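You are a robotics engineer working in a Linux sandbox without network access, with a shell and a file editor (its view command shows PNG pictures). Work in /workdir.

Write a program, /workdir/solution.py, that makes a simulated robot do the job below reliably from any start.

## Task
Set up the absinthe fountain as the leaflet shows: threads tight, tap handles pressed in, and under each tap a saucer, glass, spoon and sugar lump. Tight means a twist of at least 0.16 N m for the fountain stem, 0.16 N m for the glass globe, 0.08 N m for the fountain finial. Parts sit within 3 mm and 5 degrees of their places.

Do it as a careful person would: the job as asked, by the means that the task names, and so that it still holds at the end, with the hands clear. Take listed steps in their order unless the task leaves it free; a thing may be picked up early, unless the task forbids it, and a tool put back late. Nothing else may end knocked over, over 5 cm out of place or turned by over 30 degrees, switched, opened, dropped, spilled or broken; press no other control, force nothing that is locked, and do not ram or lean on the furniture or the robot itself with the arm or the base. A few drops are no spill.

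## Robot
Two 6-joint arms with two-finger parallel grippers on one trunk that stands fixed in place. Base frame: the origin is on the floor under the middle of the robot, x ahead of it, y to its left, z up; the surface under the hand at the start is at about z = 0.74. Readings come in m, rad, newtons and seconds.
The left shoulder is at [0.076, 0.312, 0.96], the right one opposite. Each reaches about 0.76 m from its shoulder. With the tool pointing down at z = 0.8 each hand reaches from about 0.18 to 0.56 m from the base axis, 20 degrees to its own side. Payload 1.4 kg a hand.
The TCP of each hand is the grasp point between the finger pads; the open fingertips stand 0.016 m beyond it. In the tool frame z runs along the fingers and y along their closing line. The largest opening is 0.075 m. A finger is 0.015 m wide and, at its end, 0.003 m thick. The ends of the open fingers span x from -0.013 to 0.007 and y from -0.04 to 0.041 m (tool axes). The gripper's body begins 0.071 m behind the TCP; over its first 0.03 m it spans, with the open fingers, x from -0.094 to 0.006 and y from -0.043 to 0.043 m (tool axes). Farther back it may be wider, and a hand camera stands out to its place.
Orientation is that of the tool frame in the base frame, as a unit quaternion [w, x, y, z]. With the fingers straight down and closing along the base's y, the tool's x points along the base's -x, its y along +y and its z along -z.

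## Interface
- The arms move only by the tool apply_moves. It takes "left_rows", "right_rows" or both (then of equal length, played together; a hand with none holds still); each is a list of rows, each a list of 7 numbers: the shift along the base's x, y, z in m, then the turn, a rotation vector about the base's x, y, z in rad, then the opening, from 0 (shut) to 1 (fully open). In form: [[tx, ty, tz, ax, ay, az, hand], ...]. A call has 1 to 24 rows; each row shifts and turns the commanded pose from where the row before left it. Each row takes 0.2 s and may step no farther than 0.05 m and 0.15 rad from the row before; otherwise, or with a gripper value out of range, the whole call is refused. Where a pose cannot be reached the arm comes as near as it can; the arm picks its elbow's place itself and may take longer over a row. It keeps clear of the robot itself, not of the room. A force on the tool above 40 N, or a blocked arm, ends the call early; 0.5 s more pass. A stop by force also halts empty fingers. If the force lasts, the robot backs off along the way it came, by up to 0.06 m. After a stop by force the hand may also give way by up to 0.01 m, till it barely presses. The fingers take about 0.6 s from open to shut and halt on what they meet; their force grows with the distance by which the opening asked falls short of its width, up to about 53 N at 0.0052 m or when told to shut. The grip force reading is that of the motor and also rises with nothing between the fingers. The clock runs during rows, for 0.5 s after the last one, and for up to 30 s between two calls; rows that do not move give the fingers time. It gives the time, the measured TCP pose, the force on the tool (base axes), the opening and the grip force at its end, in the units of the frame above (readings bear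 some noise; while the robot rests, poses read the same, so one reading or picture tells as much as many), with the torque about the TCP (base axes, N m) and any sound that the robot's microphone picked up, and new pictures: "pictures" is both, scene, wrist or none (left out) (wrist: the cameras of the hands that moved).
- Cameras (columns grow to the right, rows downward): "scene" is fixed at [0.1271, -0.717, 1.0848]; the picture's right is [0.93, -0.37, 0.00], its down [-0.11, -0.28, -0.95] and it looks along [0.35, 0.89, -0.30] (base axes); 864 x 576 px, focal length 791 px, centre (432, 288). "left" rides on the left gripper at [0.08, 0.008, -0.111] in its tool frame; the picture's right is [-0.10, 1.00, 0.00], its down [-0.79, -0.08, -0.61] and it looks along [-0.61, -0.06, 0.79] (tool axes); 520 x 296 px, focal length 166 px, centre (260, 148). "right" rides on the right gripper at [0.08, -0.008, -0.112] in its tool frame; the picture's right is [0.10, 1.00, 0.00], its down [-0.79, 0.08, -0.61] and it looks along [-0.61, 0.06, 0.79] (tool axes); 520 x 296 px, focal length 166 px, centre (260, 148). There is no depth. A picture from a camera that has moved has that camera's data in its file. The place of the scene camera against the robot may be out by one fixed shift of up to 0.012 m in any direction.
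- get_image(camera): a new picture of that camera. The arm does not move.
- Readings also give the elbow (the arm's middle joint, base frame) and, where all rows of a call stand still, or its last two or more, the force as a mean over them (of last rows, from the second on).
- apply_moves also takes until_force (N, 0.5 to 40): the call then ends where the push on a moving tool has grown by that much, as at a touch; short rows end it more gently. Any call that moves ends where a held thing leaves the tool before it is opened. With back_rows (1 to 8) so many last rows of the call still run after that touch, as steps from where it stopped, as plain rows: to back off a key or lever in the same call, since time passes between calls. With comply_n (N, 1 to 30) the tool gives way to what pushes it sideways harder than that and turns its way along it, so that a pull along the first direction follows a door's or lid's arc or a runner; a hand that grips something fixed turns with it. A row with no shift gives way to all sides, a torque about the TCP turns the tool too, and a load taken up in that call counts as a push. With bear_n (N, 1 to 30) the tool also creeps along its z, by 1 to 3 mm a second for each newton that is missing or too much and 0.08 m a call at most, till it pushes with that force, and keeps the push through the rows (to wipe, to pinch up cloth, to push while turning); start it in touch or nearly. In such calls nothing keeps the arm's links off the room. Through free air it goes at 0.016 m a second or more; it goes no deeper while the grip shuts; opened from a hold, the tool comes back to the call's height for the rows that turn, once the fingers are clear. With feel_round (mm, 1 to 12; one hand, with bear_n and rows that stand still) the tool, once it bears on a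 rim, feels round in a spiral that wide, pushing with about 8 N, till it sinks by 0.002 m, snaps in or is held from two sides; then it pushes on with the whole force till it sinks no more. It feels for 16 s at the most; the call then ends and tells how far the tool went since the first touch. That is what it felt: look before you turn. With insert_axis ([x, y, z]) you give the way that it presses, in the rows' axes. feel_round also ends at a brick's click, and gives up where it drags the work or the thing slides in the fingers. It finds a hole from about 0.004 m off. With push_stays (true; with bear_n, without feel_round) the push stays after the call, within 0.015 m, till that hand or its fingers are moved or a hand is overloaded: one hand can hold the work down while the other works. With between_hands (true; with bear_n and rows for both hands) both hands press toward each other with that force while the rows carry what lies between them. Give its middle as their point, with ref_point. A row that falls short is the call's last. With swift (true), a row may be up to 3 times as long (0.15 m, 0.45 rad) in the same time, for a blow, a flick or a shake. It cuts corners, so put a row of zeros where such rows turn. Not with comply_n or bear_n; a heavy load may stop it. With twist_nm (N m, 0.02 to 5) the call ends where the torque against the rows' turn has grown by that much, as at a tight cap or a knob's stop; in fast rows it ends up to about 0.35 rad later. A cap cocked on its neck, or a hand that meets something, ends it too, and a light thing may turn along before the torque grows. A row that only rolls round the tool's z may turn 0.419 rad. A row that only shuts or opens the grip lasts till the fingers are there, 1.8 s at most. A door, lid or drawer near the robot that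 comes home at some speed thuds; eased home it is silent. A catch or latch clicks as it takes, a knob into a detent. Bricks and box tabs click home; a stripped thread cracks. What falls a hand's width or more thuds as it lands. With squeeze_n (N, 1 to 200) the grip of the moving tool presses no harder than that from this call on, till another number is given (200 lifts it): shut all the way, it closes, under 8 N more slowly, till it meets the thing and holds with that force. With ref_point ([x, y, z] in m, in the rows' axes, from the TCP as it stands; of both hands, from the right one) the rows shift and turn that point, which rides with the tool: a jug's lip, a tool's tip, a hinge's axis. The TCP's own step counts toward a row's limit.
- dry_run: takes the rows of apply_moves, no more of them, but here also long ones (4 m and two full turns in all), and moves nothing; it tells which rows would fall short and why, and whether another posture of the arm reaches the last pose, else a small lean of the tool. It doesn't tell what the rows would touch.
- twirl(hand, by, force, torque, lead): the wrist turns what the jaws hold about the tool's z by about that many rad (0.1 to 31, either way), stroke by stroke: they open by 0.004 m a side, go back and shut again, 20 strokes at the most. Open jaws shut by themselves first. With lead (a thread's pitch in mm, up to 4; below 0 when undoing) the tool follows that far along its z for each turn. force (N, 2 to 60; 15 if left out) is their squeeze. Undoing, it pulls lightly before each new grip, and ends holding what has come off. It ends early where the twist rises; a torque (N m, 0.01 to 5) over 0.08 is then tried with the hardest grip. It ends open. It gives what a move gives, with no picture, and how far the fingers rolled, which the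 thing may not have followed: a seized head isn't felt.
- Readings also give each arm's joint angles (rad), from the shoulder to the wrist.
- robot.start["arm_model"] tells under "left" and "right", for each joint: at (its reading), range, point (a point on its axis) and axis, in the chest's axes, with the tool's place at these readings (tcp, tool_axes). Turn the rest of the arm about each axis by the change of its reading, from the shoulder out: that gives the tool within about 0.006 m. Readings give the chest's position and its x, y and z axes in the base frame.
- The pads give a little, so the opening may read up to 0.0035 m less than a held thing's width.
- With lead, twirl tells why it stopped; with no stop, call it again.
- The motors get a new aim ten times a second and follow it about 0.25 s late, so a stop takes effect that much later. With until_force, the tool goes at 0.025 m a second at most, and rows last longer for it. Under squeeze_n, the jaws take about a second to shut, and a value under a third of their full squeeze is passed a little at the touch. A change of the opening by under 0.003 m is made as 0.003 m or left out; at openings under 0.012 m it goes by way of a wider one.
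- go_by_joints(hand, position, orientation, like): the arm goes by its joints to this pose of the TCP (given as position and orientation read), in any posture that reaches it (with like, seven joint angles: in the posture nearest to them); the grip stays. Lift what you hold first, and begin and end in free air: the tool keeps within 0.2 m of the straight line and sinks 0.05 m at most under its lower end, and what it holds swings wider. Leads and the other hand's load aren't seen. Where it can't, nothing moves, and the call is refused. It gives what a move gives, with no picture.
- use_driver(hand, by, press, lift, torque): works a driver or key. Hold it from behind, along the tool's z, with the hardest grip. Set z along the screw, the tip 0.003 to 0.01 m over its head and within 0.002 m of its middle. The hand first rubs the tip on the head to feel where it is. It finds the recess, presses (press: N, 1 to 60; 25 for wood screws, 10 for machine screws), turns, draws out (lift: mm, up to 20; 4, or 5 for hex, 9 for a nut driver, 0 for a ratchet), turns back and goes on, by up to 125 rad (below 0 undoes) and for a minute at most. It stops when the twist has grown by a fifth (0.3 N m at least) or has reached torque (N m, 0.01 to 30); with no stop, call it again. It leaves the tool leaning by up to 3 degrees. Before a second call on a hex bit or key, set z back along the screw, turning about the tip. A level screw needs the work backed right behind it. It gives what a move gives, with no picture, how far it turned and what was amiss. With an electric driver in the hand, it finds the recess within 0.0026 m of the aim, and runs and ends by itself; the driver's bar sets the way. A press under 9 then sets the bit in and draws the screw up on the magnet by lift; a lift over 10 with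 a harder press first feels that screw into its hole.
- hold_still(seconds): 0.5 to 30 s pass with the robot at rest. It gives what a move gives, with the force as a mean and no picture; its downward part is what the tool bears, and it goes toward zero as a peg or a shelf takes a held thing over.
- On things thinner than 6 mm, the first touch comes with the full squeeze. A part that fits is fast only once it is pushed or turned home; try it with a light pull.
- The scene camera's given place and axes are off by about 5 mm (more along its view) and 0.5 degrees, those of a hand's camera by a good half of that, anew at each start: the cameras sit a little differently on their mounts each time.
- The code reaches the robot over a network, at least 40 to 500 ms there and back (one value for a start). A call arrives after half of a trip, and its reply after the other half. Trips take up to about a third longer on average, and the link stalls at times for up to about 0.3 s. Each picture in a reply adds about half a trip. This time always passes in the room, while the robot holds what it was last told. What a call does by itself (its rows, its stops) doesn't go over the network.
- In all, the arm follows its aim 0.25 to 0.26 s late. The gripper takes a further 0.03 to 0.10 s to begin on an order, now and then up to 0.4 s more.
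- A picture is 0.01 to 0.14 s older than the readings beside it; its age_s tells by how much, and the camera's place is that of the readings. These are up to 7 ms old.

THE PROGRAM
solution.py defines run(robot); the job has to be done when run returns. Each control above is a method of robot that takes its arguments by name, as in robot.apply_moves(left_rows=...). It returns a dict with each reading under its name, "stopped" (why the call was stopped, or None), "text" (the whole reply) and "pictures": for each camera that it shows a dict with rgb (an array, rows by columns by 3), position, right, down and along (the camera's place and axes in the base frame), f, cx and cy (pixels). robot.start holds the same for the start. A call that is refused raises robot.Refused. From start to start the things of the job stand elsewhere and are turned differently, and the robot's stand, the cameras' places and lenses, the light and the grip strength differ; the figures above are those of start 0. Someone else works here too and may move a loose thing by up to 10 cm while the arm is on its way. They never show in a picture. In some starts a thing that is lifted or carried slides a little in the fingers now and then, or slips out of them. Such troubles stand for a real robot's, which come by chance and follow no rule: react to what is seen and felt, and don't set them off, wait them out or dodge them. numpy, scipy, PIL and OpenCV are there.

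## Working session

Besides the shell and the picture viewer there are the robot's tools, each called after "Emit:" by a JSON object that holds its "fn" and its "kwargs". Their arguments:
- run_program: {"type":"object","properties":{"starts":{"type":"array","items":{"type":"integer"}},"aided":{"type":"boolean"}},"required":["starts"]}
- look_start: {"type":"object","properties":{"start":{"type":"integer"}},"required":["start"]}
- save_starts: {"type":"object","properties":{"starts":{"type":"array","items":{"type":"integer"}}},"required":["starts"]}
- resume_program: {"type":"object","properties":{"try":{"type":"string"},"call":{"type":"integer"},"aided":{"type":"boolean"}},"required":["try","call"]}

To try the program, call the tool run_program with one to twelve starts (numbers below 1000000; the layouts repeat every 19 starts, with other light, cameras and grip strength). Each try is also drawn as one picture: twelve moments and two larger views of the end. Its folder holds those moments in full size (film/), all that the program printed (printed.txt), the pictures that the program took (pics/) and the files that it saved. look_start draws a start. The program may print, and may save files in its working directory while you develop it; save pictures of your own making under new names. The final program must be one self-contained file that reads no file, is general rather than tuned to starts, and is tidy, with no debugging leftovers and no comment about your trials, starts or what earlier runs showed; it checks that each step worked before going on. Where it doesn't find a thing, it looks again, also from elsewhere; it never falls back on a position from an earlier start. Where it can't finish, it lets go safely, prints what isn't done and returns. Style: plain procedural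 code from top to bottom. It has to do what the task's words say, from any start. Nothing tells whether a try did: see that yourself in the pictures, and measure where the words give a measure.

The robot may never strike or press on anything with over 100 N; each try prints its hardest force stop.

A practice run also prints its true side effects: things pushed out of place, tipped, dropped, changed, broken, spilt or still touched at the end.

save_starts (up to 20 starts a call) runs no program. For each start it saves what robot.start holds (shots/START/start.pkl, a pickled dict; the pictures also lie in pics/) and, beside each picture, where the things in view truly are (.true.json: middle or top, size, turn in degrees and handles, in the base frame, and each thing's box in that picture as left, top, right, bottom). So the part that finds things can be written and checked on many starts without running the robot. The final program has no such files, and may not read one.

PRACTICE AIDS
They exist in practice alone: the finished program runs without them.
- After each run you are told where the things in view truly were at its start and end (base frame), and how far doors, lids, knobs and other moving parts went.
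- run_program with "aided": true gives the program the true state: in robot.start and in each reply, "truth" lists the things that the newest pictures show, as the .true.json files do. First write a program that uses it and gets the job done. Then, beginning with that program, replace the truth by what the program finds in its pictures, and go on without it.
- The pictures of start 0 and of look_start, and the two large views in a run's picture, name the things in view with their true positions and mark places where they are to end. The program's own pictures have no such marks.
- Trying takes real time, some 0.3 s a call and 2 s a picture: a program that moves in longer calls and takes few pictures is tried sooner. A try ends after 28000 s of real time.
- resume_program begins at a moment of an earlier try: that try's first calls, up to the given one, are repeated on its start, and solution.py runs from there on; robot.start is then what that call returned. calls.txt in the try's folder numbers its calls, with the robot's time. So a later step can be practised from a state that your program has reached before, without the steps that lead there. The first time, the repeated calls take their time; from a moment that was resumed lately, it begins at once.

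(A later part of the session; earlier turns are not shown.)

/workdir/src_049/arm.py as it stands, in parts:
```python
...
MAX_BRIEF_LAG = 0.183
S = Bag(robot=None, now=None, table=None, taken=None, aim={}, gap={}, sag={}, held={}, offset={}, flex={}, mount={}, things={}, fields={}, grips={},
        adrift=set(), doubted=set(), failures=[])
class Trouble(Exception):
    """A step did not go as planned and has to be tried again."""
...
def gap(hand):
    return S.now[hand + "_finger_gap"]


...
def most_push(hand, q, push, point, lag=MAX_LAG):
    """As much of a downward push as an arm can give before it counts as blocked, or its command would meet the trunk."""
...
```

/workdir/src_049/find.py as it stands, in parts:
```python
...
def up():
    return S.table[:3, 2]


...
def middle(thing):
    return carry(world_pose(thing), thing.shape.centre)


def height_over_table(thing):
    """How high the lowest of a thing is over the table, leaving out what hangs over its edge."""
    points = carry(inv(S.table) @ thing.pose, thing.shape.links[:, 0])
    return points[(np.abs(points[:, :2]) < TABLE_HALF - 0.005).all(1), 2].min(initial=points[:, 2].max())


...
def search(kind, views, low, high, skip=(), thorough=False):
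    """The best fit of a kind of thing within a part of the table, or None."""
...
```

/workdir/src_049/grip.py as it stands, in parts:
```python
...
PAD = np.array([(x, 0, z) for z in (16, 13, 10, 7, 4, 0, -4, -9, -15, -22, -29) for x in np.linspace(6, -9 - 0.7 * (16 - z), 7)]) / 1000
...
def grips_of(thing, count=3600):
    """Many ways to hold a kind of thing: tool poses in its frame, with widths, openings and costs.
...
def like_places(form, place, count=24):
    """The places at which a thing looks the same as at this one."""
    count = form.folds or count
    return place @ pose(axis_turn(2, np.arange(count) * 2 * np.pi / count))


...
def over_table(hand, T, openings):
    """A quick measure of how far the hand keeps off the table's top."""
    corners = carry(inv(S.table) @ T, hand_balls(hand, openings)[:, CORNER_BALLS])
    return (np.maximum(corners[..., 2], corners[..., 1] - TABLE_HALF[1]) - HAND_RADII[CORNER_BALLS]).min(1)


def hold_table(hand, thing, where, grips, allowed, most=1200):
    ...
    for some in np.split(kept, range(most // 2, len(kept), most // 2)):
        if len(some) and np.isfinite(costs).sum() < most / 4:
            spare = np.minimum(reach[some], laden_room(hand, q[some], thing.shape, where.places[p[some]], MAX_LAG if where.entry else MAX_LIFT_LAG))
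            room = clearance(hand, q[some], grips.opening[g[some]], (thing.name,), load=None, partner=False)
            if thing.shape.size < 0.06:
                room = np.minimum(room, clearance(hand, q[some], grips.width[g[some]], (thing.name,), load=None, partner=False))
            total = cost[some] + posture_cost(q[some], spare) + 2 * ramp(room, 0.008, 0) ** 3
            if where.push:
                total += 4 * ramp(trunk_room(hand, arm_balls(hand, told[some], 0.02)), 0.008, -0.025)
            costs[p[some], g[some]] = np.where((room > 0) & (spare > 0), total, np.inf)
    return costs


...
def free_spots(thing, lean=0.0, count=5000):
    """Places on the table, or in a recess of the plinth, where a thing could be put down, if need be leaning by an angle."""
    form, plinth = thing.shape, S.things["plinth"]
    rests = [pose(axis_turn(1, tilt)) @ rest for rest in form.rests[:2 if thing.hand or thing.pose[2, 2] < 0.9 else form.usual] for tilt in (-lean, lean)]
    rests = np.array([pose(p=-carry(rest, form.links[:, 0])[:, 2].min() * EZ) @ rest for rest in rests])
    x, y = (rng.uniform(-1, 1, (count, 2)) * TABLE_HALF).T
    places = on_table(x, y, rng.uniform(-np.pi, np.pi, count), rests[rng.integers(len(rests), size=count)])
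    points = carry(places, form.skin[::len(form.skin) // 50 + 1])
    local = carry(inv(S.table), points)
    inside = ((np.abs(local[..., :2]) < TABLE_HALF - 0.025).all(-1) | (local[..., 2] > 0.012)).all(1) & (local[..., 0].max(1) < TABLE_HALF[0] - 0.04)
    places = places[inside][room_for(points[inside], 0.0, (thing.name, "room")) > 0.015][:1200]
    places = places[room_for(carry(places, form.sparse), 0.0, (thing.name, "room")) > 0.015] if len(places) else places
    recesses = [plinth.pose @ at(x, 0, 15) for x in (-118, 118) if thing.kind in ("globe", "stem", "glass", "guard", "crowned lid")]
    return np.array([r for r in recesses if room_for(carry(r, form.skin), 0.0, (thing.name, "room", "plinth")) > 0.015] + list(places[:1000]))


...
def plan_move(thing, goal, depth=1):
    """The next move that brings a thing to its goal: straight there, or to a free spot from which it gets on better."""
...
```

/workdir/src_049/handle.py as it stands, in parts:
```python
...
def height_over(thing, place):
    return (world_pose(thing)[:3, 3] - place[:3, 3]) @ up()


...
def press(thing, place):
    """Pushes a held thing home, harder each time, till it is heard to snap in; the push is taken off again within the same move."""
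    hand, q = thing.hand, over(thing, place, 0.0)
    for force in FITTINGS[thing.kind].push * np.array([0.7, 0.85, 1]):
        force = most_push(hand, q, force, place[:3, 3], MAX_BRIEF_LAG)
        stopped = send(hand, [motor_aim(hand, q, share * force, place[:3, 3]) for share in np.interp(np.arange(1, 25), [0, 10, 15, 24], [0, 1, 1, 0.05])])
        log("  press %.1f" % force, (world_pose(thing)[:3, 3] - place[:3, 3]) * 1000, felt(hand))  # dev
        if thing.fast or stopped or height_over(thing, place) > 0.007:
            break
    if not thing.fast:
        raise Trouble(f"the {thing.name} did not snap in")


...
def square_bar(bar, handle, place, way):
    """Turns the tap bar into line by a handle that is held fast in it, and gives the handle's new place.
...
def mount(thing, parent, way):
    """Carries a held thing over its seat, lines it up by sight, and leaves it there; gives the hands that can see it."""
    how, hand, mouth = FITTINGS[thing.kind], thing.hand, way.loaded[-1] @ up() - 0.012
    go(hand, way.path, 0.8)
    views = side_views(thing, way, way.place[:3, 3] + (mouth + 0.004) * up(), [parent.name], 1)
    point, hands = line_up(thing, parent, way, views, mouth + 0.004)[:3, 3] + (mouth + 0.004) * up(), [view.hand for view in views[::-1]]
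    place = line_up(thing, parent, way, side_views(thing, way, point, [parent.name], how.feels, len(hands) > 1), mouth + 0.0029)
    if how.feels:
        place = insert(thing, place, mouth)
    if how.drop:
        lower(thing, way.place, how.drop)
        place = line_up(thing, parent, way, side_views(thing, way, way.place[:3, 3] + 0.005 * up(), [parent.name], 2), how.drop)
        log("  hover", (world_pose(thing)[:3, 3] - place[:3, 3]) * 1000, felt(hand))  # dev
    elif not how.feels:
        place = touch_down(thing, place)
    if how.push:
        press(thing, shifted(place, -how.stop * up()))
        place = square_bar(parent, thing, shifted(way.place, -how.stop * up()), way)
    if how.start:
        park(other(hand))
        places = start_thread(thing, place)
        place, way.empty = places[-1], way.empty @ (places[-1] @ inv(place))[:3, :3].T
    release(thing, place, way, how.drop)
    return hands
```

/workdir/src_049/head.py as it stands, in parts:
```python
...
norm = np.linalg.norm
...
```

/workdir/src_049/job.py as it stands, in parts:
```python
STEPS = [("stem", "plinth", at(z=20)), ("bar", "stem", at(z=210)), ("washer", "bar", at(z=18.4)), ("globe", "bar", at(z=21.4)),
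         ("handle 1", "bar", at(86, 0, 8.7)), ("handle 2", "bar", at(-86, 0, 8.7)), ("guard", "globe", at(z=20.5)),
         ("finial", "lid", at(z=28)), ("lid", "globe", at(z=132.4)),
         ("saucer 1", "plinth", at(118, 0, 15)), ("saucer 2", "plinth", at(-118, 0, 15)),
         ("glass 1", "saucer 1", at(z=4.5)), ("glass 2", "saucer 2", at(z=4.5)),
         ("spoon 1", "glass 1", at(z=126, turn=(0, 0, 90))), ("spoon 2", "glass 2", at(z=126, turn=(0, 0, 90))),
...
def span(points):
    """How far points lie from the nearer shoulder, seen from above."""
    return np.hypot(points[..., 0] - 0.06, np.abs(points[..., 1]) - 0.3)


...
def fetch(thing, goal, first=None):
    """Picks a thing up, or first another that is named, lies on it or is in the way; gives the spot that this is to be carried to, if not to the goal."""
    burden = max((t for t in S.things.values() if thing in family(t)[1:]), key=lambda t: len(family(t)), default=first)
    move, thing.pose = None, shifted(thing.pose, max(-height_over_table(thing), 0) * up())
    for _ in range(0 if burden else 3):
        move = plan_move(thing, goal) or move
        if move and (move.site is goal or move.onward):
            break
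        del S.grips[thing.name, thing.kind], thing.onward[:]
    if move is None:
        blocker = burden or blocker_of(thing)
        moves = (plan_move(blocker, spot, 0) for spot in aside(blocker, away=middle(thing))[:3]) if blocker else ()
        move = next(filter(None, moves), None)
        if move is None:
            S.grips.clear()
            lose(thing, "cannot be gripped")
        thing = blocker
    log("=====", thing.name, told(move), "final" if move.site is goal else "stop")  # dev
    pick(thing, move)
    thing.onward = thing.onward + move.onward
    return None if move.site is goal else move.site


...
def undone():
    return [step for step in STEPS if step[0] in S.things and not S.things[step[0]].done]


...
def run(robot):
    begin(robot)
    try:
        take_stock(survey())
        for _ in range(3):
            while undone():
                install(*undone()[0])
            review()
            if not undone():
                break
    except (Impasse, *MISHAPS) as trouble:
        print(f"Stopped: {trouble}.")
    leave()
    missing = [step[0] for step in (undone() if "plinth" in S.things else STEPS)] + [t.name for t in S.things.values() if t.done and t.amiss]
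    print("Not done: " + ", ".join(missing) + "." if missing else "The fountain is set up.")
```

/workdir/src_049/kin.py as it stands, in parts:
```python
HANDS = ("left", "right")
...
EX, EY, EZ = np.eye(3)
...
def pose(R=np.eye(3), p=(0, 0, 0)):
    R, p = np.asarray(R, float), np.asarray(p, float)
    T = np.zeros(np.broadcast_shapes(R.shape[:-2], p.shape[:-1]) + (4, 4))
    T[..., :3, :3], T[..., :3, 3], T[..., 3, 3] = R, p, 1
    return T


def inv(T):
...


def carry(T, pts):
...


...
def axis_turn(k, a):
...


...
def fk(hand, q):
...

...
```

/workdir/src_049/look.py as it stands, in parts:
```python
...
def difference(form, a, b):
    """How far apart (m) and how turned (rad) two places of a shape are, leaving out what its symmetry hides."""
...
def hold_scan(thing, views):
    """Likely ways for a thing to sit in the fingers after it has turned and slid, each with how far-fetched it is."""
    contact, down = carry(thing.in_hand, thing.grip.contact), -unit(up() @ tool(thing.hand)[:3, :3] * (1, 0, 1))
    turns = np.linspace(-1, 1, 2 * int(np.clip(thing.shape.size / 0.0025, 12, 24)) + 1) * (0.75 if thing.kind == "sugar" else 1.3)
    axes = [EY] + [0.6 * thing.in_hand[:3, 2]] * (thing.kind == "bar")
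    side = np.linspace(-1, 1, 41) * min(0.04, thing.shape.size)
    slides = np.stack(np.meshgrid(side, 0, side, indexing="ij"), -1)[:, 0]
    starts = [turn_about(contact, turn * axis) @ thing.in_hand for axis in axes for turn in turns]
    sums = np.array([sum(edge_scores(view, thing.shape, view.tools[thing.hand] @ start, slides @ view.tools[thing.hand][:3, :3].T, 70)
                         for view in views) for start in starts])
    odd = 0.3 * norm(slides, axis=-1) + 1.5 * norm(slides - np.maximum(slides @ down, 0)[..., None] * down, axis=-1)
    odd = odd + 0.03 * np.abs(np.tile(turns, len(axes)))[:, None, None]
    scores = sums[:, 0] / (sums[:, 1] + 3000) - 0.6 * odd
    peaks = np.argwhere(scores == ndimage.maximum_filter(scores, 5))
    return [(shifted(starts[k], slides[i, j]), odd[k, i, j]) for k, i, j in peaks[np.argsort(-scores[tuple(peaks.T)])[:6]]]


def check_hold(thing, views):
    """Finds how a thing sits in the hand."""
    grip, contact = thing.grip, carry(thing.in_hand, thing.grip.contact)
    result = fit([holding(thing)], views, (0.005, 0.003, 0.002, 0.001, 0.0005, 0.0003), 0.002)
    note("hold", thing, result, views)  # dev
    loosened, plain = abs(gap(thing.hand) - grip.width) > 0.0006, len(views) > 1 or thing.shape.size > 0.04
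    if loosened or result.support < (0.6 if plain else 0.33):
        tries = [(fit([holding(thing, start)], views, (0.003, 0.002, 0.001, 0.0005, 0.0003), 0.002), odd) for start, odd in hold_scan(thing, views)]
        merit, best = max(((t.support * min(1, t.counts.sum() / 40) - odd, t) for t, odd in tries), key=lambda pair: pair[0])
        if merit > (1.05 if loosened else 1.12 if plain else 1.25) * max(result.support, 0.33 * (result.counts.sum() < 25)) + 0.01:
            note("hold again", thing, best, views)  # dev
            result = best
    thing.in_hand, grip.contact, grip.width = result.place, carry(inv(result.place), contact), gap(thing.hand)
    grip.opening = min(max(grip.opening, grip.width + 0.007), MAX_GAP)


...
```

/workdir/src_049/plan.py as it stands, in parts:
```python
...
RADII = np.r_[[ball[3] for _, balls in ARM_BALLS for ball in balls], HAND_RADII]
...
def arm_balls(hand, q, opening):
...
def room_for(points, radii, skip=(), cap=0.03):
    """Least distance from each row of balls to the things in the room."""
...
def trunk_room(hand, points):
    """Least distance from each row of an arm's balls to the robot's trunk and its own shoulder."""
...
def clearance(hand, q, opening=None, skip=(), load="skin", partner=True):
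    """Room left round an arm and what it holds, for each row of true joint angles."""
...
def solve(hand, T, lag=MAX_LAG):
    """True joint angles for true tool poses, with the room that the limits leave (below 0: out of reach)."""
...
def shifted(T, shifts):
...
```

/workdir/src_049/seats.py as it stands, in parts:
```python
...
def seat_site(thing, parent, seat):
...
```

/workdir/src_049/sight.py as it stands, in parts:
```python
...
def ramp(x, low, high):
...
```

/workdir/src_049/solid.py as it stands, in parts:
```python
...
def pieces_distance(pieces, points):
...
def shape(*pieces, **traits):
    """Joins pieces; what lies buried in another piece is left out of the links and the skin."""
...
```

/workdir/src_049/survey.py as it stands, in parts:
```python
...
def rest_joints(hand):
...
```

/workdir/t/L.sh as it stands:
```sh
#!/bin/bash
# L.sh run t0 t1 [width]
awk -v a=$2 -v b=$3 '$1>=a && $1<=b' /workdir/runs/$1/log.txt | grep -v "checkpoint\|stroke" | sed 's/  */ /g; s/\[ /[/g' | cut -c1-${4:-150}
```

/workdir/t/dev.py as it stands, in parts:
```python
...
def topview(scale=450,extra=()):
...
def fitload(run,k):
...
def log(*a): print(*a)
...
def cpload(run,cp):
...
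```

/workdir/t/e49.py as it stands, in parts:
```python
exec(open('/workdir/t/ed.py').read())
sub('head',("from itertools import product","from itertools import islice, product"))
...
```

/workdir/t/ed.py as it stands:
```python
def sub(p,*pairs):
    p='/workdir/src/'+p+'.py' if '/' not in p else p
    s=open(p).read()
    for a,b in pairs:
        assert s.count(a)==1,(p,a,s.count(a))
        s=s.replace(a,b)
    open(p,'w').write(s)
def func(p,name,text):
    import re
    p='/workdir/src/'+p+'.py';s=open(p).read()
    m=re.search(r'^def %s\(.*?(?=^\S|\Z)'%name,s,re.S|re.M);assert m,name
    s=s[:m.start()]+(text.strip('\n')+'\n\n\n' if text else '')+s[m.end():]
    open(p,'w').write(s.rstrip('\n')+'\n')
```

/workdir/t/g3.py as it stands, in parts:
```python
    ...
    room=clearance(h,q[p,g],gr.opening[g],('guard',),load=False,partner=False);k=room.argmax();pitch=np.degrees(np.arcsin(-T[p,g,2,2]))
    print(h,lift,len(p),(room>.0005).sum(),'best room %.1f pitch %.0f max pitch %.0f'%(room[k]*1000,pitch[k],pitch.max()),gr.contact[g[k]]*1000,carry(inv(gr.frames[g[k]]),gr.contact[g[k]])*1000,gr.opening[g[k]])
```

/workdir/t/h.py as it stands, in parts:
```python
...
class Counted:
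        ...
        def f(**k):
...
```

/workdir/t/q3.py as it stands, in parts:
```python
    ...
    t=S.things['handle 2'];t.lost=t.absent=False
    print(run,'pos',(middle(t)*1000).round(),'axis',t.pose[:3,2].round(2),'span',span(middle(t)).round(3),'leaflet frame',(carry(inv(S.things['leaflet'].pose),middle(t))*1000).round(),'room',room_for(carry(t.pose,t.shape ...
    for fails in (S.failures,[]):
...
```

```bash
cd /workdir; grep -n "def pieces_distance" -A32 src/solid.py | head -60; cat > t/q6.py <<'E'
exec(open('/workdir/t/dev.py').read())
import re
def bite(thing,in_hand,width):
    pads=np.concatenate([PAD+side*width/2*EY for side in (-1,1)])
    return -pieces_distance(thing.shape.pieces,carry(inv(in_hand),pads)).reshape(2,-1).min(1).mean()
for d in sorted(glob.glob('/workdir/runs/04[479]_start*')):
    run=d.split('/')[-1]
    if not os.path.exists(d+'/log.txt'): continue
    L=open(d+'/log.txt').read().split('\n')
    for i,l in enumerate(L):
        m=re.search(r'\[(\d+)\] hold again',l)
        if not m: continue
        k=int(m.group(1))
        try: f,th,V=fitload(run,k)
        except Exception as e: continue
        g=V[-1].gaps[th.hand];b0=bite(th,th.in_hand,th.grip.width);b1=bite(th,f.place,g)
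        sh,tu=difference(th.shape,th.in_hand,f.place);c=norm(carry(f.place,th.grip.contact)-carry(th.in_hand,th.grip.contact))
        nxt=[x for x in L[i+1:i+14] if re.search(r'\] hold',x)][:2]
        print(run[:3],run[9:],k,th.name,len(V),'gap %.1f>%.1f bite %.1f>%.1f slide %.0f turn %.0f'%(th.grip.width*1e3,g*1e3,b0*1e3,b1*1e3,c*1e3,tu*57.3),re.search(r'sup \[(.*?)\]',L[i-1]).group(1),'>',re.search(r'sup \[(.*?)\]',l).group(1),'| next',[('again' in x)*'A'+re.search(r'sup \[(.*?)\]',x).group(1) for x in nxt])
E
timeout 250 python3 t/q6.py
```

```text
90:def pieces_distance(pieces, points):
91-    return np.min([piece_distance(p, (points - p.place[:3, 3]) @ p.place[:3, :3]) for p in pieces if p.solid] + [np.ones(len(points))], 0)
92-
93-
94-def thinned(points, spacing):
95-    """Indices that keep one of the points in each cell of a grid."""
96-    cells = np.floor(points / spacing).astype(np.int64)
97-    return np.unique(cells @ 10007 ** np.arange(points.shape[1]), return_index=True)[1]
98-
99-
100-def shape(*pieces, **traits):
101-    """Joins pieces; what lies buried in another piece is left out of the links and the skin."""
102-    links, skins, materials, paints = [], [], [], []
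103-    for piece in pieces:
104-        R, rest = piece.place[:3, :3], [p for p in pieces if p is not piece]
105-        alike = [p for p in rest if p.material == piece.material]
106-        own = (piece.links.reshape(-1, 3) @ R.T).reshape(-1, 4, 3) + np.outer((1, 0, 1, 0), piece.place[:3, 3])
107-        lean = 0.0005 * (own[:, 1] - own[:, 3])
108-        kept = (pieces_distance(rest, own[:, 0]) > -0.0004) & (
109-            np.minimum(pieces_distance(alike, own[:, 0] + lean), pieces_distance(alike, own[:, 0] - lean)) > -0.0002)
110-        links.append(own[kept])
111-        materials += [piece.material] * kept.sum()
112-        skin = np.c_[carry(piece.place, piece.skin[:, :3]), piece.skin[:, 3:] @ R.T]
113-        skins.append(skin[(pieces_distance(rest, skin[:, :3] + 0.001 * skin[:, 3:]) > 0) & piece.solid])
114-        paints += [piece.material] * len(skins[-1])
115-    links, skin = np.concatenate(links), np.concatenate(skins)
116-    box = np.array([f(np.r_[links[:, 0], skin[:, :3]], 0) for f in (np.min, np.max)])
117-    size = norm(box[1] - box[0]) / 2
118-    few = thinned(skin[:, :3], np.clip(size / 9, 0.003, 0.008))
119-    crease = (norm(links[:, 0] - links[:, 2], axis=1) < 1e-6) & ((links[:, 1] * links[:, 3]).sum(1) < 0.85)
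120-    tangents = np.concatenate([links[:, 1::2], -(links[:, ::2] * links[:, 1::2]).sum(2, keepdims=True)], 2)
121-    return Bag(pieces=pieces, links=np.float32(links), tangents=np.float32(tangents.transpose(1, 2, 0)).copy(), crease=crease, materials=np.array(materials), skin=skin[few, :3],
122-               sparse=skin[thinned(skin[:, :3], np.clip(size / 4, 0.005, 0.02)), :3], normals=skin[few, 3:], paints=np.array(paints)[few], centre=box.mean(0), size=size,
044 38 11 stem 2 gap 17.4>17.4 bite -0.1>-0.2 slide 2 turn 28 30  8 > 56 62 | next ['49 72']
044 39 98 globe 2 gap 66.0>65.1 bite -0.2>0.3 slide 5 turn 27 3 8 > 29 50 | next ['37 34']
044 39 431 sugar 1 1 gap 15.6>15.6 bite 0.0>-2.5 slide 14 turn 19 0 > 31 | next ['19', 'A47']
044 39 433 sugar 1 1 gap 15.6>15.6 bite -2.5>0.0 slide 14 turn 18 19 > 47 | next ['44', '44']
044 39 515 sugar 2 1 gap 15.6>15.6 bite 0.0>0.0 slide 10 turn 6 24 > 47 | next ['33 29']
044 40 107 globe 1 gap 65.0>65.0 bite 1.5>0.0 slide 13 turn 10 17 > 42 | next ['49 43', '44 36']
044 42 5 glass 2 1 gap 61.4>61.4 bite 0.9>-0.2 slide 6 turn 3 20 > 36 | next ['28', '32']
044 43 305 glass 2 1 gap 63.0>60.5 bite 0.7>0.6 slide 6 turn 2 37 > 53 | next ['44 59']
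044 44 60 globe 2 gap 66.8>66.8 bite 0.8>0.6 slide 4 turn 13 20 27 > 42 45 | next ['30 39']
044 46 4 stem 1 gap 24.4>24.4 bite 0.4>-1.8 slide 21 turn 59 11 > 24 | next ['31', 'A40']
044 46 6 stem 1 gap 24.4>21.8 bite -1.8>0.7 slide 22 turn 12 31 > 40 | next ['49', '51']
044 46 158 finial 1 gap 20.8>20.8 bite 0.4>0.4 slide 9 turn 1 16 > 51 | next ['53', '43']
044 52 13 stem 1 gap 24.1>23.8 bite 0.4>-0.5 slide 7 turn 12 14 > 21 | next ['6', 'A51']
044 52 15 stem 1 gap 23.8>22.9 bite -0.5>0.5 slide 6 turn 34 6 > 51 | next ['52', '51']
044 52 77 globe 1 gap 47.9>47.9 bite 2.1>1.2 slide 3 turn 21 26 > 43 | next ['52', '72']
044 68 74 globe 1 gap 48.6>47.9 bite 2.0>1.0 slide 2 turn 26 32 > 59 | next ['74']
047 38 301 glass 2 1 gap 63.4>63.4 bite 0.8>0.0 slide 4 turn 1 34 > 46 | next ['64 49', '62 43']
047 42 13 stem 2 gap 30.5>30.4 bite 0.2>0.3 slide 1 turn 6 17 58 > 36 57 | next ['48', '48 60']
047 42 81 globe 1 gap 48.8>48.1 bite 1.6>1.9 slide 1 turn 26 30 > 70 | next ['39 61', '71']
047 56 92 handle 1 2 gap 23.0>23.0 bite -0.7>-0.6 slide 2 turn 1 28 34 > 43 34 | next ['42 30 34']
047 56 300 glass 1 1 gap 60.5>60.5 bite 1.1>1.1 slide 4 turn 0 32 > 42 | next ['61 45', '45 43']
047 56 328 glass 2 1 gap 60.5>60.5 bite 1.1>-0.6 slide 13 turn 3 41 > 50 | next ['23 31', 'A62 39']
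047 56 330 glass 2 2 gap 60.5>60.5 bite -0.6>1.1 slide 11 turn 3 23 31 > 62 39 | next ['38 37', '40 41']
047 57 259 glass 1 1 gap 61.9>61.7 bite 0.5>-0.7 slide 6 turn 3 38 > 46 | next ['37 33', '25 31']
047 57 266 glass 1 2 gap 61.7>61.7 bite -1.1>0.3 slide 10 turn 1 25 31 > 34 39 | next ['49 38 37', '44 25']
047 57 299 glass 2 1 gap 64.7>64.7 bite 0.3>0.1 slide 2 turn 0 35 > 41 | next ['36 42', '42 43']
047 57 409 sugar 1 2 gap 15.9>15.9 bite -0.1>-0.1 slide 4 turn 11 24 74 > 44 77 | next ['26 79', '33 77']
047 59 5 stem 2 gap 30.9>30.6 bite 0.1>0.3 slide 7 turn 16 18 34 > 52 47 | next ['60', '62']
047 59 21 stem 2 gap 29.2>29.2 bite -0.2>-0.0 slide 2 turn 22 12 39 > 67 58 | next ['50 59', '53 73 59']
047 59 180 handle 1 1 gap 5.1>5.1 bite 0.2>2.0 slide 12 turn 0 13 > 40 | next ['22 32', 'A49 31']
047 59 182 handle 1 2 gap 5.1>4.8 bite 2.0>0.9 slide 13 turn 49 22 32 > 49 31 | next ['46', '47']
047 59 359 glass 1 2 gap 63.2>60.5 bite -0.2>0.9 slide 3 turn 3 47 36 > 44 46 | next ['46 50', '43 38 41']
047 59 590 sugar 1 2 gap 16.0>16.0 bite -0.2>-0.2 slide 9 turn 19 0 0 >  0 53 | next [' 0 12', 'A 0 51']
047 59 592 sugar 1 2 gap 16.0>16.0 bite -0.2>-0.2 slide 14 turn 1  0 12 >  0 51 | next ['62', '41']
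047 59 600 sugar 1 2 gap 15.6>15.6 bite 0.1>0.0 slide 13 turn 25 18  0 > 34  0 | next ['38 21', 'A69 64']
047 59 602 sugar 1 2 gap 15.6>15.6 bite 0.0>0.1 slide 10 turn 55 38 21 > 69 64 | next []
047 61 36 bar 2 gap 34.7>34.7 bite 0.7>0.4 slide 1 turn 9 25  8 > 37  8 | next ['18  9', 'A37 12']
047 61 38 bar 2 gap 34.7>34.7 bite 0.4>1.5 slide 11 turn 9 18  9 > 37 12 | next ['19 11', 'A34  8']
047 61 40 bar 2 gap 34.7>34.7 bite 1.5>0.4 slide 8 turn 9 19 11 > 34  8 | next ['11', 'A16']
047 61 42 bar 1 gap 34.7>34.7 bite 0.4>2.2 slide 4 turn 12 11 > 16 | next ['15']
047 62 315 glass 2 2 gap 63.4>62.0 bite 0.7>0.6 slide 3 turn 1 46 35 > 50 39 | next ['61 39', '36 41 31']
047 63 63 globe 2 gap 65.3>65.3 bite 0.7>0.1 slide 4 turn 13 13 15 > 39 35 | next ['43 23', '41 38 15']
047 63 70 globe 3 gap 65.0>65.0 bite 1.1>0.3 slide 5 turn 1 41 38 15 > 40 40 33 | next []
047 63 244 glass 1 1 gap 61.5>61.5 bite 1.1>0.5 slide 3 turn 0 47 > 54 | next ['53 48', '45 50']
047 64 61 globe 1 gap 65.6>65.6 bite 0.4>1.2 slide 7 turn 12 23 > 37 | next ['36 35', 'A41 50']
047 64 63 globe 2 gap 65.6>65.6 bite 1.2>0.7 slide 6 turn 1 36 35 > 41 50 | next ['41 41 44']
047 64 318 glass 1 1 gap 61.6>61.6 bite 1.1>0.2 slide 5 turn 2 45 > 55 | next ['26 46', '39 52']
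049 65 4 stem 1 gap 18.9>17.7 bite 1.5>0.6 slide 7 turn 22 17 > 49 | next ['41', 'A66']
049 65 10 stem 1 gap 24.2>24.2 bite -0.1>0.1 slide 3 turn 14 41 > 66 | next [' 9 40', 'A47 57']
049 65 12 stem 2 gap 24.2>23.9 bite 0.1>-0.3 slide 5 turn 21  9 40 > 47 57 | next ['66 50', '68 44 52']
049 65 80 globe 2 gap 65.1>65.1 bite 0.2>0.3 slide 6 turn 5 36 14 > 41 25 | next ['41 38 27']
049 65 366 glass 2 1 gap 63.5>63.5 bite 0.2>0.6 slide 3 turn 0 39 > 46 | next ['57 47', '54 45']
049 67 82 globe 1 gap 65.7>65.7 bite 0.1>-28.3 slide 41 turn 1 45 > 57 | next ['7 3', 'A44 52']
049 67 84 globe 2 gap 65.7>65.7 bite -28.3>0.7 slide 44 turn 2 7 3 > 44 52 | next ['40 46', '42 37 30']
049 70 188 handle 2 1 gap 23.0>23.0 bite -0.7>-0.7 slide 3 turn 17 30 > 42 | next ['40', '41']
049 71 7 glass 1 1 gap 61.2>61.0 bite 1.1>0.5 slide 3 turn 0 38 > 46 | next ['67 35', '27']
049 71 13 stem 1 gap 30.6>30.6 bite 0.3>0.0 slide 3 turn 8 27 > 40 | next ['61 49', '51']
049 71 78 globe 1 gap 48.8>48.1 bite 0.6>2.1 slide 4 turn 12 30 > 61 | next ['38 61', '13']
049 71 85 globe 1 gap 49.4>48.1 bite 0.2>-17.1 slide 29 turn 41 13 > 26 | next ['13 19', 'A34 53']
049 71 87 globe 2 gap 48.1>48.1 bite -17.1>1.0 slide 27 turn 17 13 19 > 34 53 | next ['15 24', 'A37 38']
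049 71 89 globe 2 gap 48.1>48.1 bite 1.0>1.0 slide 1 turn 20 15 24 > 37 38 | next [' 9 57']
049 71 288 saucer 1 2 gap 2.9>2.9 bite 0.7>0.5 slide 11 turn 1 23 38 > 51 37 | next ['52 40', '53 38']
049 72 355 glass 2 1 gap 60.1>60.1 bite 1.0>-0.8 slide 55 turn 20 28 > 40 | next ['24  7', 'A62  4']
049 72 357 glass 2 2 gap 60.1>59.8 bite -0.8>1.1 slide 42 turn 43 24  7 > 62  4 | next ['61 10', '41 20']
049 72 418 glass 2 1 gap 63.0>63.0 bite 1.0>0.4 slide 7 turn 1 42 > 50 | next ['42 47', '36 41']
049 72 591 sugar 2 2 gap 15.8>15.8 bite -0.1>-3.7 slide 18 turn 7 24 48 > 45 51 | next ['24 36', 'A73 46']
049 72 593 sugar 2 2 gap 15.8>15.8 bite -3.7>-0.1 slide 17 turn 3 24 36 > 73 46 | next ['57 49', '37 54']
049 72 794 sugar 2 2 gap 15.8>15.8 bite -0.0>-0.1 slide 3 turn 8 47 37 > 49 50 | next ['65 52', '45  0']
049 74 440 sugar 2 1 gap 15.8>15.8 bite -0.0>-0.0 slide 1 turn 13 32 > 50 | next ['29 51', '23 51']
049 77 249 glass 1 2 gap 61.7>61.7 bite 0.4>0.9 slide 7 turn 0 22 53 > 46 45 | next ['56 51', '38 26 43']
049 78 7 stem 1 gap 30.2>30.0 bite 0.3>-1.1 slide 11 turn 27 35 > 55 | next ['41 62', '42']
049 78 73 globe 2 gap 66.4>66.2 bite 0.3>-0.3 slide 5 turn 18 11 10 > 41 46 | next ['34 44', '36 33 43']
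049 79 268 glass 1 1 gap 62.0>62.0 bite 0.9>-0.6 slide 8 turn 3 38 > 46 | next ['30 49', '42 47']
```

```bash
cd /workdir; grep -n "===== handle 1" runs/049_start73/log.txt | head; t=$(grep "===== handle 1" runs/049_start73/log.txt | head -1 | awk '{print $1}'); bash t/L.sh 049_start73 $t $((t+330)) 160 | grep -v "inspect bar" | head -60
```

```text
139: 1031 ===== handle 1 right c4.7 at [ 0.  -2.  21.6] w22/36 p82/-7 to [484.5 166.6 978.4] final
 1031 [73] inspect globe d[1. 0.7 0.2] r[-0.3 -0.6 0. ] sup [21 31 40 36] [85 226 213 188]
 1031 off [-0.2 0.7 -0.2] 0.6 deg
 1031 ===== handle 1 right c4.7 at [0. -2. 21.6] w22/36 p82/-7 to [484.5 166.6 978.4] final
 1045 [77] place handle 1 d[0.1 -0. -0.1] r[-0.2 0.1 2.4] sup [38] [111]
 1051 [78] place handle 1 d[0.3 -0.1 -0.1] r[-0.2 0. -0. ] sup [38 36] [109 134]
 1053 shut, expected 21.6 F[-1. -1.5 0.1] M[0.0, -0.01, 0.0] gap 23.1 grip 27
 1055 [79] hold handle 1 d[-0.5 -0.4 -0.9] r[-0. 0.5 -0.4] sup [39] [124]
 1070 [80] hold handle 1 d[0.4 -0.3 -0.3] r[-0. 0.2 -0.1] sup [29 34] [8 124]
 1070 [81] align handle 1 d[0.1 -0.1 -0.1] r[-0. 0.1 -0.1] sup [0 34] [0 121]
 1070 [83] align bar d[1.7 -2.1 0.3] r[0.1 0. -0.2] sup [62 38] [153 180]
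 1083 [85] hold handle 1 d[0.3 0. -0.7] r[0. 0.1 -0.3] sup [17 40 32] [8 25 109]
 1083 [86] align handle 1 d[0.2 -0.1 -0.3] r[0. 0.1 -0.3] sup [0 38 31] [0 27 110]
 1083 [88] align bar d[-0.8 0.8 0.2] r[0.1 -0. 0.1] sup [62 49 37] [138 85 182]
 1090 dab [0. 0. 0.] [0.6 -0.6 -0. ] h 6.5 mouth 9.7 F[-0.2 -0.5 0.3] M[-0.01, 0.04, -0.01] gap 23.1 grip 27
 1091 at 0.0 push 0.0 [0.5 -0.4 0.7] F[0. 1.1 0. ] M[-0.02, -0.03, -0.01] gap 23.1 grip 26
 1091 #677 apply_moves heard: snap
 1096 press 16.1 [1.4 -0.5 -2.3] F[0.4 2. 0.6] M[-0.07, 0.01, 0.02] gap 23.1 grip 26
 1100 squared [0. -0. 0.3] push -0.5 1 [0.7 -0.1 -1.5] F[1. 0.8 -0.6] M[0.08, 0.04, -0.01] gap 23.1 grip 26
 1105 [90] inspect handle 1 d[0.5 2.4 1.8] r[0.7 0.5 7.8] sup [22 14] [61 85]
 1105 off [1.5 1.9 1.8] 8.4 deg
 1128 [94] place bar d[-0.7 0.2 -0.9] r[0. -0. -1.] sup [63 48 50] [135 111 140]
 1128 [95] inspect handle 1 d[0.5 0.4 0.1] r[-1. -0.4 0.7] sup [38 33 35 37 36] [57 90 37 57 27]
 1128 off [0. 0.6 0. ] 16.8 deg
 1128 TROUBLE the handle 1 sits off its place
 1132 ===== straighten left c0.8 at [0. -2. 25.9] w22/44 p-1/-1 to [485.1 165.6 973.7]
 1155 [99] place handle 1 d[0.8 0.7 -0.2] r[0. 0. 0.] sup [46] [65]
 1157 [100] place handle 1 d[1.1 -0.1 0.1] r[0. 0. -0.] sup [45 49] [67 61]
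 1162 [101] place handle 1 d[0.4 -0.2 0.1] r[0. 0. -0.] sup [46 50 46] [66 58 65]
 1164 shut, expected 21.6 F[0.6 -0.2 0.2] M[0.0, 0.0, 0.01] gap 23.3 grip 28
 1168 squared [0.2 -0. 10.1] push 0.0 0 [-0.7 -0.1 0.2] F[1.7 0. 0.5] M[-0.03, -0.03, -0.05] gap 23.3 grip 27
 1171 [102] inspect handle 1 d[-0.2 -0.3 0.4] r[-0.6 0.7 -0.6] sup [42] [69]
 1171 off [1.3 -0.1 0.3] 1.5 deg
 1171 ===== handle 2 right c2.3 at [0. -2. 22.1] w22/44 p75/76 to [345.6 59.2 750. ] stop
 1187 [104] place handle 2 d[-1. 0.9 0.1] r[-0.1 0.1 -0.5] sup [38] [90]
 1194 [105] place handle 2 d[0.4 -0.1 0.4] r[-0.2 0.3 -0.2] sup [39 40] [84 102]
 1199 shut, expected 21.6 F[-0.4 -0.1 0.1] M[-0.01, -0.04, -0.01] gap 23.1 grip 26
 1201 [106] hold handle 2 d[0.3 -0. -0.1] r[-0.1 0.3 0.2] sup [44] [91]
 1210 [107] hold handle 2 d[-0.2 0.3 -0.2] r[0. -0. -0.1] sup [41] [90]
 1217 [108] place handle 2 d[0.1 0.6 0.1] r[0.2 -0. 3.3] sup [37] [83]
 1217 ===== handle 2 left c5.7 at [0. -2. 21.7] w22/36 p75/-0 to [490.6 337.2 977.9] final
 1230 [109] place handle 2 d[-0.7 0.4 -0.1] r[0.4 0.2 -2.3] sup [45] [76]
 1232 [110] place handle 2 d[0.2 -0.1 -0.2] r[0.7 0.1 -0.5] sup [44 43] [73 105]
 1235 [111] place handle 2 d[0.3 -0. -0. ] r[0.2 -0. -0.4] sup [44 43 42] [76 105 135]
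 1240 shut, expected 21.6 F[-1.2 1.2 0.9] M[0.0, 0.02, 0.0] gap 23.1 grip 26
 1242 [112] hold handle 2 d[-0.2 -0. -0.4] r[-0. -0.1 0.1] sup [42] [115]
 1266 [113] hold handle 2 d[-0.2 -0.1 0.1] r[0. 0.1 -0.1] sup [12 30] [14 120]
 1266 [114] align handle 2 d[-0.1 -0. 0.2] r[0. -0. -0.1] sup [17 31] [11 113]
 1266 [116] align bar d[0.1 0.4 -0. ] r[-0.1 0. -1. ] sup [30 49] [157 182]
 1279 [118] hold handle 2 d[-0.4 0. 0.9] r[-0. -0.7 -0. ] sup [14 46 30] [13 47 110]
 1279 [119] align handle 2 d[0.4 -0. -0.2] r[-0. -0.3 0. ] sup [16 41 30] [13 41 105]
 1279 [121] align bar d[0.3 0.3 0.4] r[-0.3 0. -0.4] sup [30 47 45] [148 182 173]
 1292 dab [0. 0. 0.] [0.1 -0.2 -0. ] h 6.3 mouth 9.7 F[0.3 0.3 0.5] M[0.0, 0.01, -0.01] gap 23.1 grip 26
 1293 at 0.0 push 0.0 [-0.1 -0.3 -0.6] F[0. -1. 1.3] M[-0.03, 0.08, 0.0] gap 23.1 grip 26
 1293 #798 apply_moves heard: snap
 1298 press 16.1 [-0.6 1. -0.5] F[0.1 0.3 -1. ] M[0.05, -0.01, -0.01] gap 23.1 grip 26
 1301 squared [0. -0. 1.3] push 0.0 0 [0.1 0.5 -0.5] F[0.7 0.3 1. ] M[0.03, 0.05, -0.01] gap 23.1 grip 26
 1305 [123] inspect handle 2 d[-0.1 0.1 0.6] r[0.1 0.7 -2. ] sup [38 43] [66 58]
 1305 off [0. -0.1 -0.1] 2.3 deg
 1305 ===== guard left c3.4 at [0. 0. 109.6] w13/25 p23/24 to [488.6 252.9 1017.4] final
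 1326 [127] place guard d[-0.4 -0.3 0.1] r[0. -0.1 0.1] sup [44] [62]
```

```bash
cd /workdir; cat > t/e1.py <<'E'
exec(open('/workdir/t/ed.py').read())
sub('look',
('''    odd = 0.3 * norm(slides, axis=-1) + 1.5 * norm(slides - np.maximum(slides @ down, 0)[..., None] * down, axis=-1)
''','''    odd = np.interp(norm(slides, axis=-1), (0, 0.015, 0.06), (0, 0.005, 0.15))
    odd = odd + 1.5 * norm(slides - np.maximum(slides @ down, 0)[..., None] * down, axis=-1)
'''),
('''def check_hold(thing, views):
''','''def misfit(thing, in_hand):
    """How badly a way for a thing to sit in the fingers agrees with their opening: the pads have to touch it, and give only a little."""
    pads = np.concatenate([PAD + side * gap(thing.hand) / 2 * EY for side in (-1, 1)])
    bite = -pieces_distance(thing.shape.pieces, carry(inv(in_hand), pads)).reshape(2, -1).min(1).mean() + 0.0007 * (thing.kind == "handle")
    return min(130 * max(-0.0001 - bite, bite - 0.002, 0), 0.3)


def check_hold(thing, views):
'''),
('''        merit, best = max(((t.support * min(1, t.counts.sum() / 40) - odd, t) for t, odd in tries), key=lambda pair: pair[0])
        if merit > (1.05 if loosened else 1.12 if plain else 1.25) * max(result.support, 0.33 * (result.counts.sum() < 25)) + 0.01:
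''','''        merit, best = max(((t.support * min(1, t.counts.sum() / 40) - odd - misfit(thing, t.place), t) for t, odd in tries), key=lambda pair: pair[0])
        bar = (1.05 if loosened else 1.12 if plain else 1.25) * max(result.support, 0.33 * (result.counts.sum() < 25)) + 0.01
        if merit > bar - misfit(thing, result.place):
'''))
sub('look',('        bar = (1.05','        needed = (1.05'),('merit > bar - misfit','merit > needed - misfit'))
sub('handle',
('''    """Pushes a held thing home, harder each time, till it is heard to snap in; the push is taken off again within the same move."""''',
 '''    """Pushes a held thing home, harder each time, till it is heard to snap in; the push is taken off again within the same move.

    One that is down in its socket but does not snap stays there, to be taken by a grip that can push harder.
    """'''),
('''    if not thing.fast:
        raise Trouble(f"the {thing.name} did not snap in")
''','''    S.failures += [fk(hand, q)] * (not thing.fast)
    if not thing.fast and height_over(thing, place) > 0.007:
        raise Trouble(f"the {thing.name} did not snap in")
'''),
('''        place = square_bar(parent, thing, shifted(way.place, -how.stop * up()), way)
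''','''        place = square_bar(parent, thing, shifted(way.place, -how.stop * up()), way) if thing.fast else place
'''))
sub('grip',
('total += 4 * ramp(trunk_room(','total += 4 * (1 + 2 * thing.faults) * ramp(trunk_room('),
('''    rests = [pose(axis_turn(1, tilt)) @ rest for rest in form.rests[:2 if thing.hand or thing.pose[2, 2] < 0.9 else form.usual] for tilt in (-lean, lean)]
''','''    steady = 1 if thing.kind == "handle" and lean < 0.5 else 2 if thing.hand or thing.pose[2, 2] < 0.9 else form.usual
    rests = [pose(axis_turn(1, tilt)) @ rest for rest in form.rests[:steady] for tilt in (-lean, lean)]
'''))
sub('job',('''    for _ in range(0 if burden else 3):
        move = plan_move(thing, goal) or move
''','''    for count in () if burden else (3600, 3600, 20000 if thing.shape.folds else 3600):
        grips_of(thing, count)
        move = plan_move(thing, goal) or move
'''),
('''        for _ in range(3):
            while undone():''','''        for _ in range(5):
            while undone():'''))
E
python3 t/e1.py; cat > t/q7.py <<'E'
exec(open('/workdir/t/dev.py').read())
import resource
def told(m):
    p=lambda w:np.degrees(np.arcsin(-(w.place@m.grip.frame)[2,2]))
    return '%s c%.1f at %s w%.0f/%.0f p%.0f/%.0f to %s'%(m.hand,m.cost,(m.grip.contact*1000).round(),m.grip.width*1000,m.grip.opening*1000,p(m.start),p(m.end),(m.end.place[:3,3]*1000).round())
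for run in ('049_start70','049_start75','049_start67'):
    cpload(run,'handle1');J={h:rest_joints(h) for h in HANDS};joints=lambda h:J[h]
    for name in ('handle 2','handle 1'):
        S.grips={};t=S.things[name];bar=S.things['bar'];seat=[s for s in STEPS if s[0]==name][0][2];t.parent=None;t.fast=False;t.faults=1;t.onward=[]
        t.pose=shifted(bar.pose@seat,.004*up());goal=seat_site(t,bar,seat);t0=time.time();m=plan_move(t,goal)
        q=solve(m.hand,m.end.place@m.grip.frame)[0];S.gap[m.hand]=m.grip.width
        print(run,name,told(m),m.site is goal,'push %.1f'%most_push(m.hand,q,23,m.end.place[:3,3],MAX_BRIEF_LAG),'%.1fs'%(time.time()-t0))
for run in ('049_start70','049_start78'):
    cpload(run,'end');t=S.things['handle 2'];t.lost=t.absent=False;bar=S.things['bar'];seat=[s for s in STEPS if s[0]==t.name][0][2];S.failures=[]
    for rep in range(3):
        S.grips={};t.onward=[];t0=time.time();grips_of(t,20000);goal=seat_site(t,bar,seat);m=plan_move(t,goal)
        print(run,m and told(m),m and m.site is goal,'%.1fs'%(time.time()-t0),resource.getrusage(0).ru_maxrss//1000,'MB')
E
timeout 400 python3 t/q7.py
```

```text
049_start70 handle 2 left c9.5 at [ 0. -2. 26.] w22/29 p38/38 to [384. 338. 980.] True push 21.9 2.0s
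049_start70 handle 1 right c2.8 at [ 0.  0. 28.] w5/27 p42/42 to [386. 166. 980.] True push 23.0 0.9s
049_start75 handle 2 left c12.2 at [ 0.  2. 27.] w22/29 p37/37 to [383. 346. 978.] True push 20.7 1.7s
049_start75 handle 1 right c2.8 at [ 0.  0. 29.] w7/29 p36/36 to [397. 174. 977.] True push 23.0 0.9s
049_start67 handle 2 left c4.1 at [ 0.  2. 25.] w22/36 p4/4 to [456. 349. 976.] True push 18.4 0.6s
049_start67 handle 1 right c3.4 at [ 0. -2. 26.] w22/36 p3/3 to [443. 177. 976.] True push 23.0 0.8s
049_start70 None None 3.3s 772 MB
049_start70 None None 3.3s 772 MB
049_start70 None None 3.3s 772 MB
049_start78 None None 15.9s 772 MB
049_start78 None None 16.2s 772 MB
049_start78 None None 14.3s 772 MB
```

```bash
cd /workdir; cat > t/q8.py <<'E'
exec(open('/workdir/t/dev.py').read())
for run in ('049_start78','049_start70'):
    cpload(run,'end');J={h:rest_joints(h) for h in HANDS};joints=lambda h:J[h];S.grips={};S.failures=[]
    t=S.things['handle 2'];t.lost=t.absent=False
    print(run,'pos',(middle(t)*1000).round(),'axis',t.pose[:3,2].round(2),'x',t.pose[:3,0].round(2),'span',span(middle(t)).round(3),'leaflet frame',(carry(inv(S.things['leaflet'].pose),middle(t))*1000).round(),(S.things['leaflet'].pose[:3,:3].T@t.pose[:3,2]).round(2),'h',height_over_table(t))
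    g=grips_of(t,12000);T=like_places(t.shape,t.pose)[:,None]@g.frames;T=T.reshape(-1,4,4);op=np.tile(g.opening,2);W=np.tile(g.width,2)
    for h in HANDS:
        q,r=solve(h,T);ok=r>0;ot=over_table(h,T,op)>0;k=np.nonzero(ok&ot)[0]
        print(h,'reach',ok.sum(),'over table',ot.sum(),'both',len(k))
        if len(k):
            B=arm_balls(h,q[k],op[k])
            for n in S.things:
                if n!=t.name:
                    rr=room_for(B,RADII,[m for m in S.things if m!=n])
                    if (rr<0).any(): print('   ',n,'blocks',(rr<0).sum())
            c=clearance(h,q[k],op[k],(t.name,),load=None,partner=False);print('  best room',np.sort(c)[::-1][:8]*1000,'pitch',np.degrees(np.arcsin(-T[k][np.argsort(-c)[:8],2,2])).round(),W[k][np.argsort(-c)[:8]]*1000)
    cv2.imwrite(f't/top{run[-2:]}.png',topview(600,[carry(t.pose,t.shape.skin)])[...,::-1])
E
timeout 400 python3 t/q8.py; grep -nE "TROUBLE|=====|found" runs/049_start78/log.txt | tail -30 | cut -c1-150; python3 -c "
import cv2,numpy as np
cv2.imwrite('/workdir/t/b.png',np.vstack([cv2.imread('/workdir/t/top78.png'),cv2.imread('/workdir/t/top70.png')]))"
```

```text
049_start78 pos [512. 128. 744.] axis [-0.53  0.82 -0.2 ] x [0.83 0.55 0.03] span 0.483 leaflet frame [  50. -228.    5.] [-0.51  0.84 -0.21] h 1.5612511283791264e-17
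left reach 1491 over table 708 both 235
    plinth blocks 16
    leaflet blocks 221
    bar blocks 35
    handle 1 blocks 37
    globe blocks 18
  best room [1.97  1.827 1.598 1.373 1.346 1.061 0.994 0.773] pitch [84. 84. 85. 88. 88. 85. 86. 85.] [21.6 21.6 21.6 21.6 21.6 21.6 21.6 21.6]
right reach 1302 over table 708 both 0
049_start70 pos [463. 790. 744.] axis [-0.97  0.04 -0.23] x [-0.04 -1.    0.01] span 0.634 leaflet frame [-30. 569.   6.] [-0.97  0.02 -0.24] h -5.898059818321144e-17
left reach 1753 over table 883 both 4
    saucer 1 blocks 4
    saucer 2 blocks 4
  best room [-14.009 -16.2   -16.6   -17.392] pitch [40. 38. 39. 39.] [21.6 21.6 21.6 21.6]
right reach 0 over table 883 both 0
30:  210   [2] found 0.71 stem d[-1.9 -4.5 -0.8] r[-1.1 0.1 1.3] sup [45 57 49 48] [140 184 129  23]
31:  210 ===== stem left c5.3 at [ 0.   0.  99.9] w31/38 p41/76 to [524.8  94.5 759.3] stop
38:  238 ===== aside stem [392.9  43.5 761.4]
42:  274 ===== stem left c2.3 at [ 0.   0.  83.9] w31/45 p46/43 to [361.2 329.7 765.1] final
60:  378 ===== tighten stem left c3.6 [  0.    0.  205.5] 18 pitch 84
79:  675 ===== bar left c1.1 at [ 0.   0.  10.8] w35/57 p71/72 to [363.1 329.1 968.4] final
99:  754 ===== washer left c2.6 at [0.  0.  1.5] w32/54 p79/80 to [365.4 327.4 992.2] final
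117:  827 ===== globe left c3.2 at [  0.    0.  137.6] w67/75 p21/30 to [366.  327.9 994.6] final
125:  883 TROUBLE the globe moved in the fingers
138:  959 ===== tighten globe left c6.8 [  0.    0.  136.5] 11 pitch 24
160: 1237 ===== handle 1 left c2.1 at [ 0.   2.  22.3] w22/36 p84/83 to [361.2  -3.7 750.6] stop
168: 1272 ===== handle 1 left c9.9 at [ 0.  -2.  22.9] w22/29 p58/19 to [366.9 242.8 982.1] final
193: 1378 TROUBLE the handle 1 sits off its place
194: 1378 ===== straighten right c1.1 at [ 0.   0.  28.5] w5/27 p-8/-8 to [368.3 242.3 978.1]
204: 1404 ===== handle 2 left c2.4 at [ 0.  -2.  22.4] w22/36 p85/86 to [303.    5.7 751.7] stop
212: 1461 ===== handle 2 left c8.2 at [ 0.  -2.  24.7] w22/36 p54/21 to [361.8 414.  983.2] final
219: 1492 TROUBLE the handle 2 slipped out of the fingers
220: 1527   [136] found 0.45 handle 2 d[-0.  0.8 0.8] r[2.2 0.9 -4.8] sup [31 34 35] [105  59  86]
221: 1527 ===== guard right c1.0 at [  0.    0.  109.5] w13/25 p48/49 to [393.5 -72.9 737.8] stop
229: 1610 TROUBLE the handle 2 cannot be gripped
230: 1679   [143] found 0.46 handle 2 d[2.1 -0.6 -0.7] r[2.9 0.2 3.9] sup [36 40 27 36] [ 97 128  81  74]
231: 1679 TROUBLE the handle 2 cannot be gripped
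232: 1769   [144] found 0.48 handle 2 d[2.7 -0.3 -0.8] r[3.1 0.7 5.6] sup [40 31 41 44 33 13] [112  57  81 118  26  10]
233: 1769 TROUBLE the handle 2 cannot be gripped
234: 1858   [145] found 0.44 handle 2 d[0.6 -0.3 -0.1] r[2.8 0.3 -3.7] sup [42 31 29 41 41 21  0] [101  44  42  94  82  16   0]
235: 1858 TROUBLE the handle 2 cannot be gripped
236: 2075   [146] found 0.44 handle 2 d[-0.7 -0.2 -1. ] r[3.4 -0.5 -5.7] sup [35 37 35 40 42 35  0  0] [108  64  87  90  97  38   0   0]
237: 2075 TROUBLE the handle 2 cannot be gripped
238: 2297   [147] found 0.09 handle 2 d[0.8 -3.4 0.1] r[-0.3 -0.1 -8.1] sup [18  0  0  0  0  0  0] [71  0  0  0  0  0  0]
239: 2297   [148] found 0.10 handle 2 d[2.9 6.2 0.8] r[0.  0.6 11.9] sup [ 6  9 31 25 27 27 31] [109  58  32  14  25   8  16]
```

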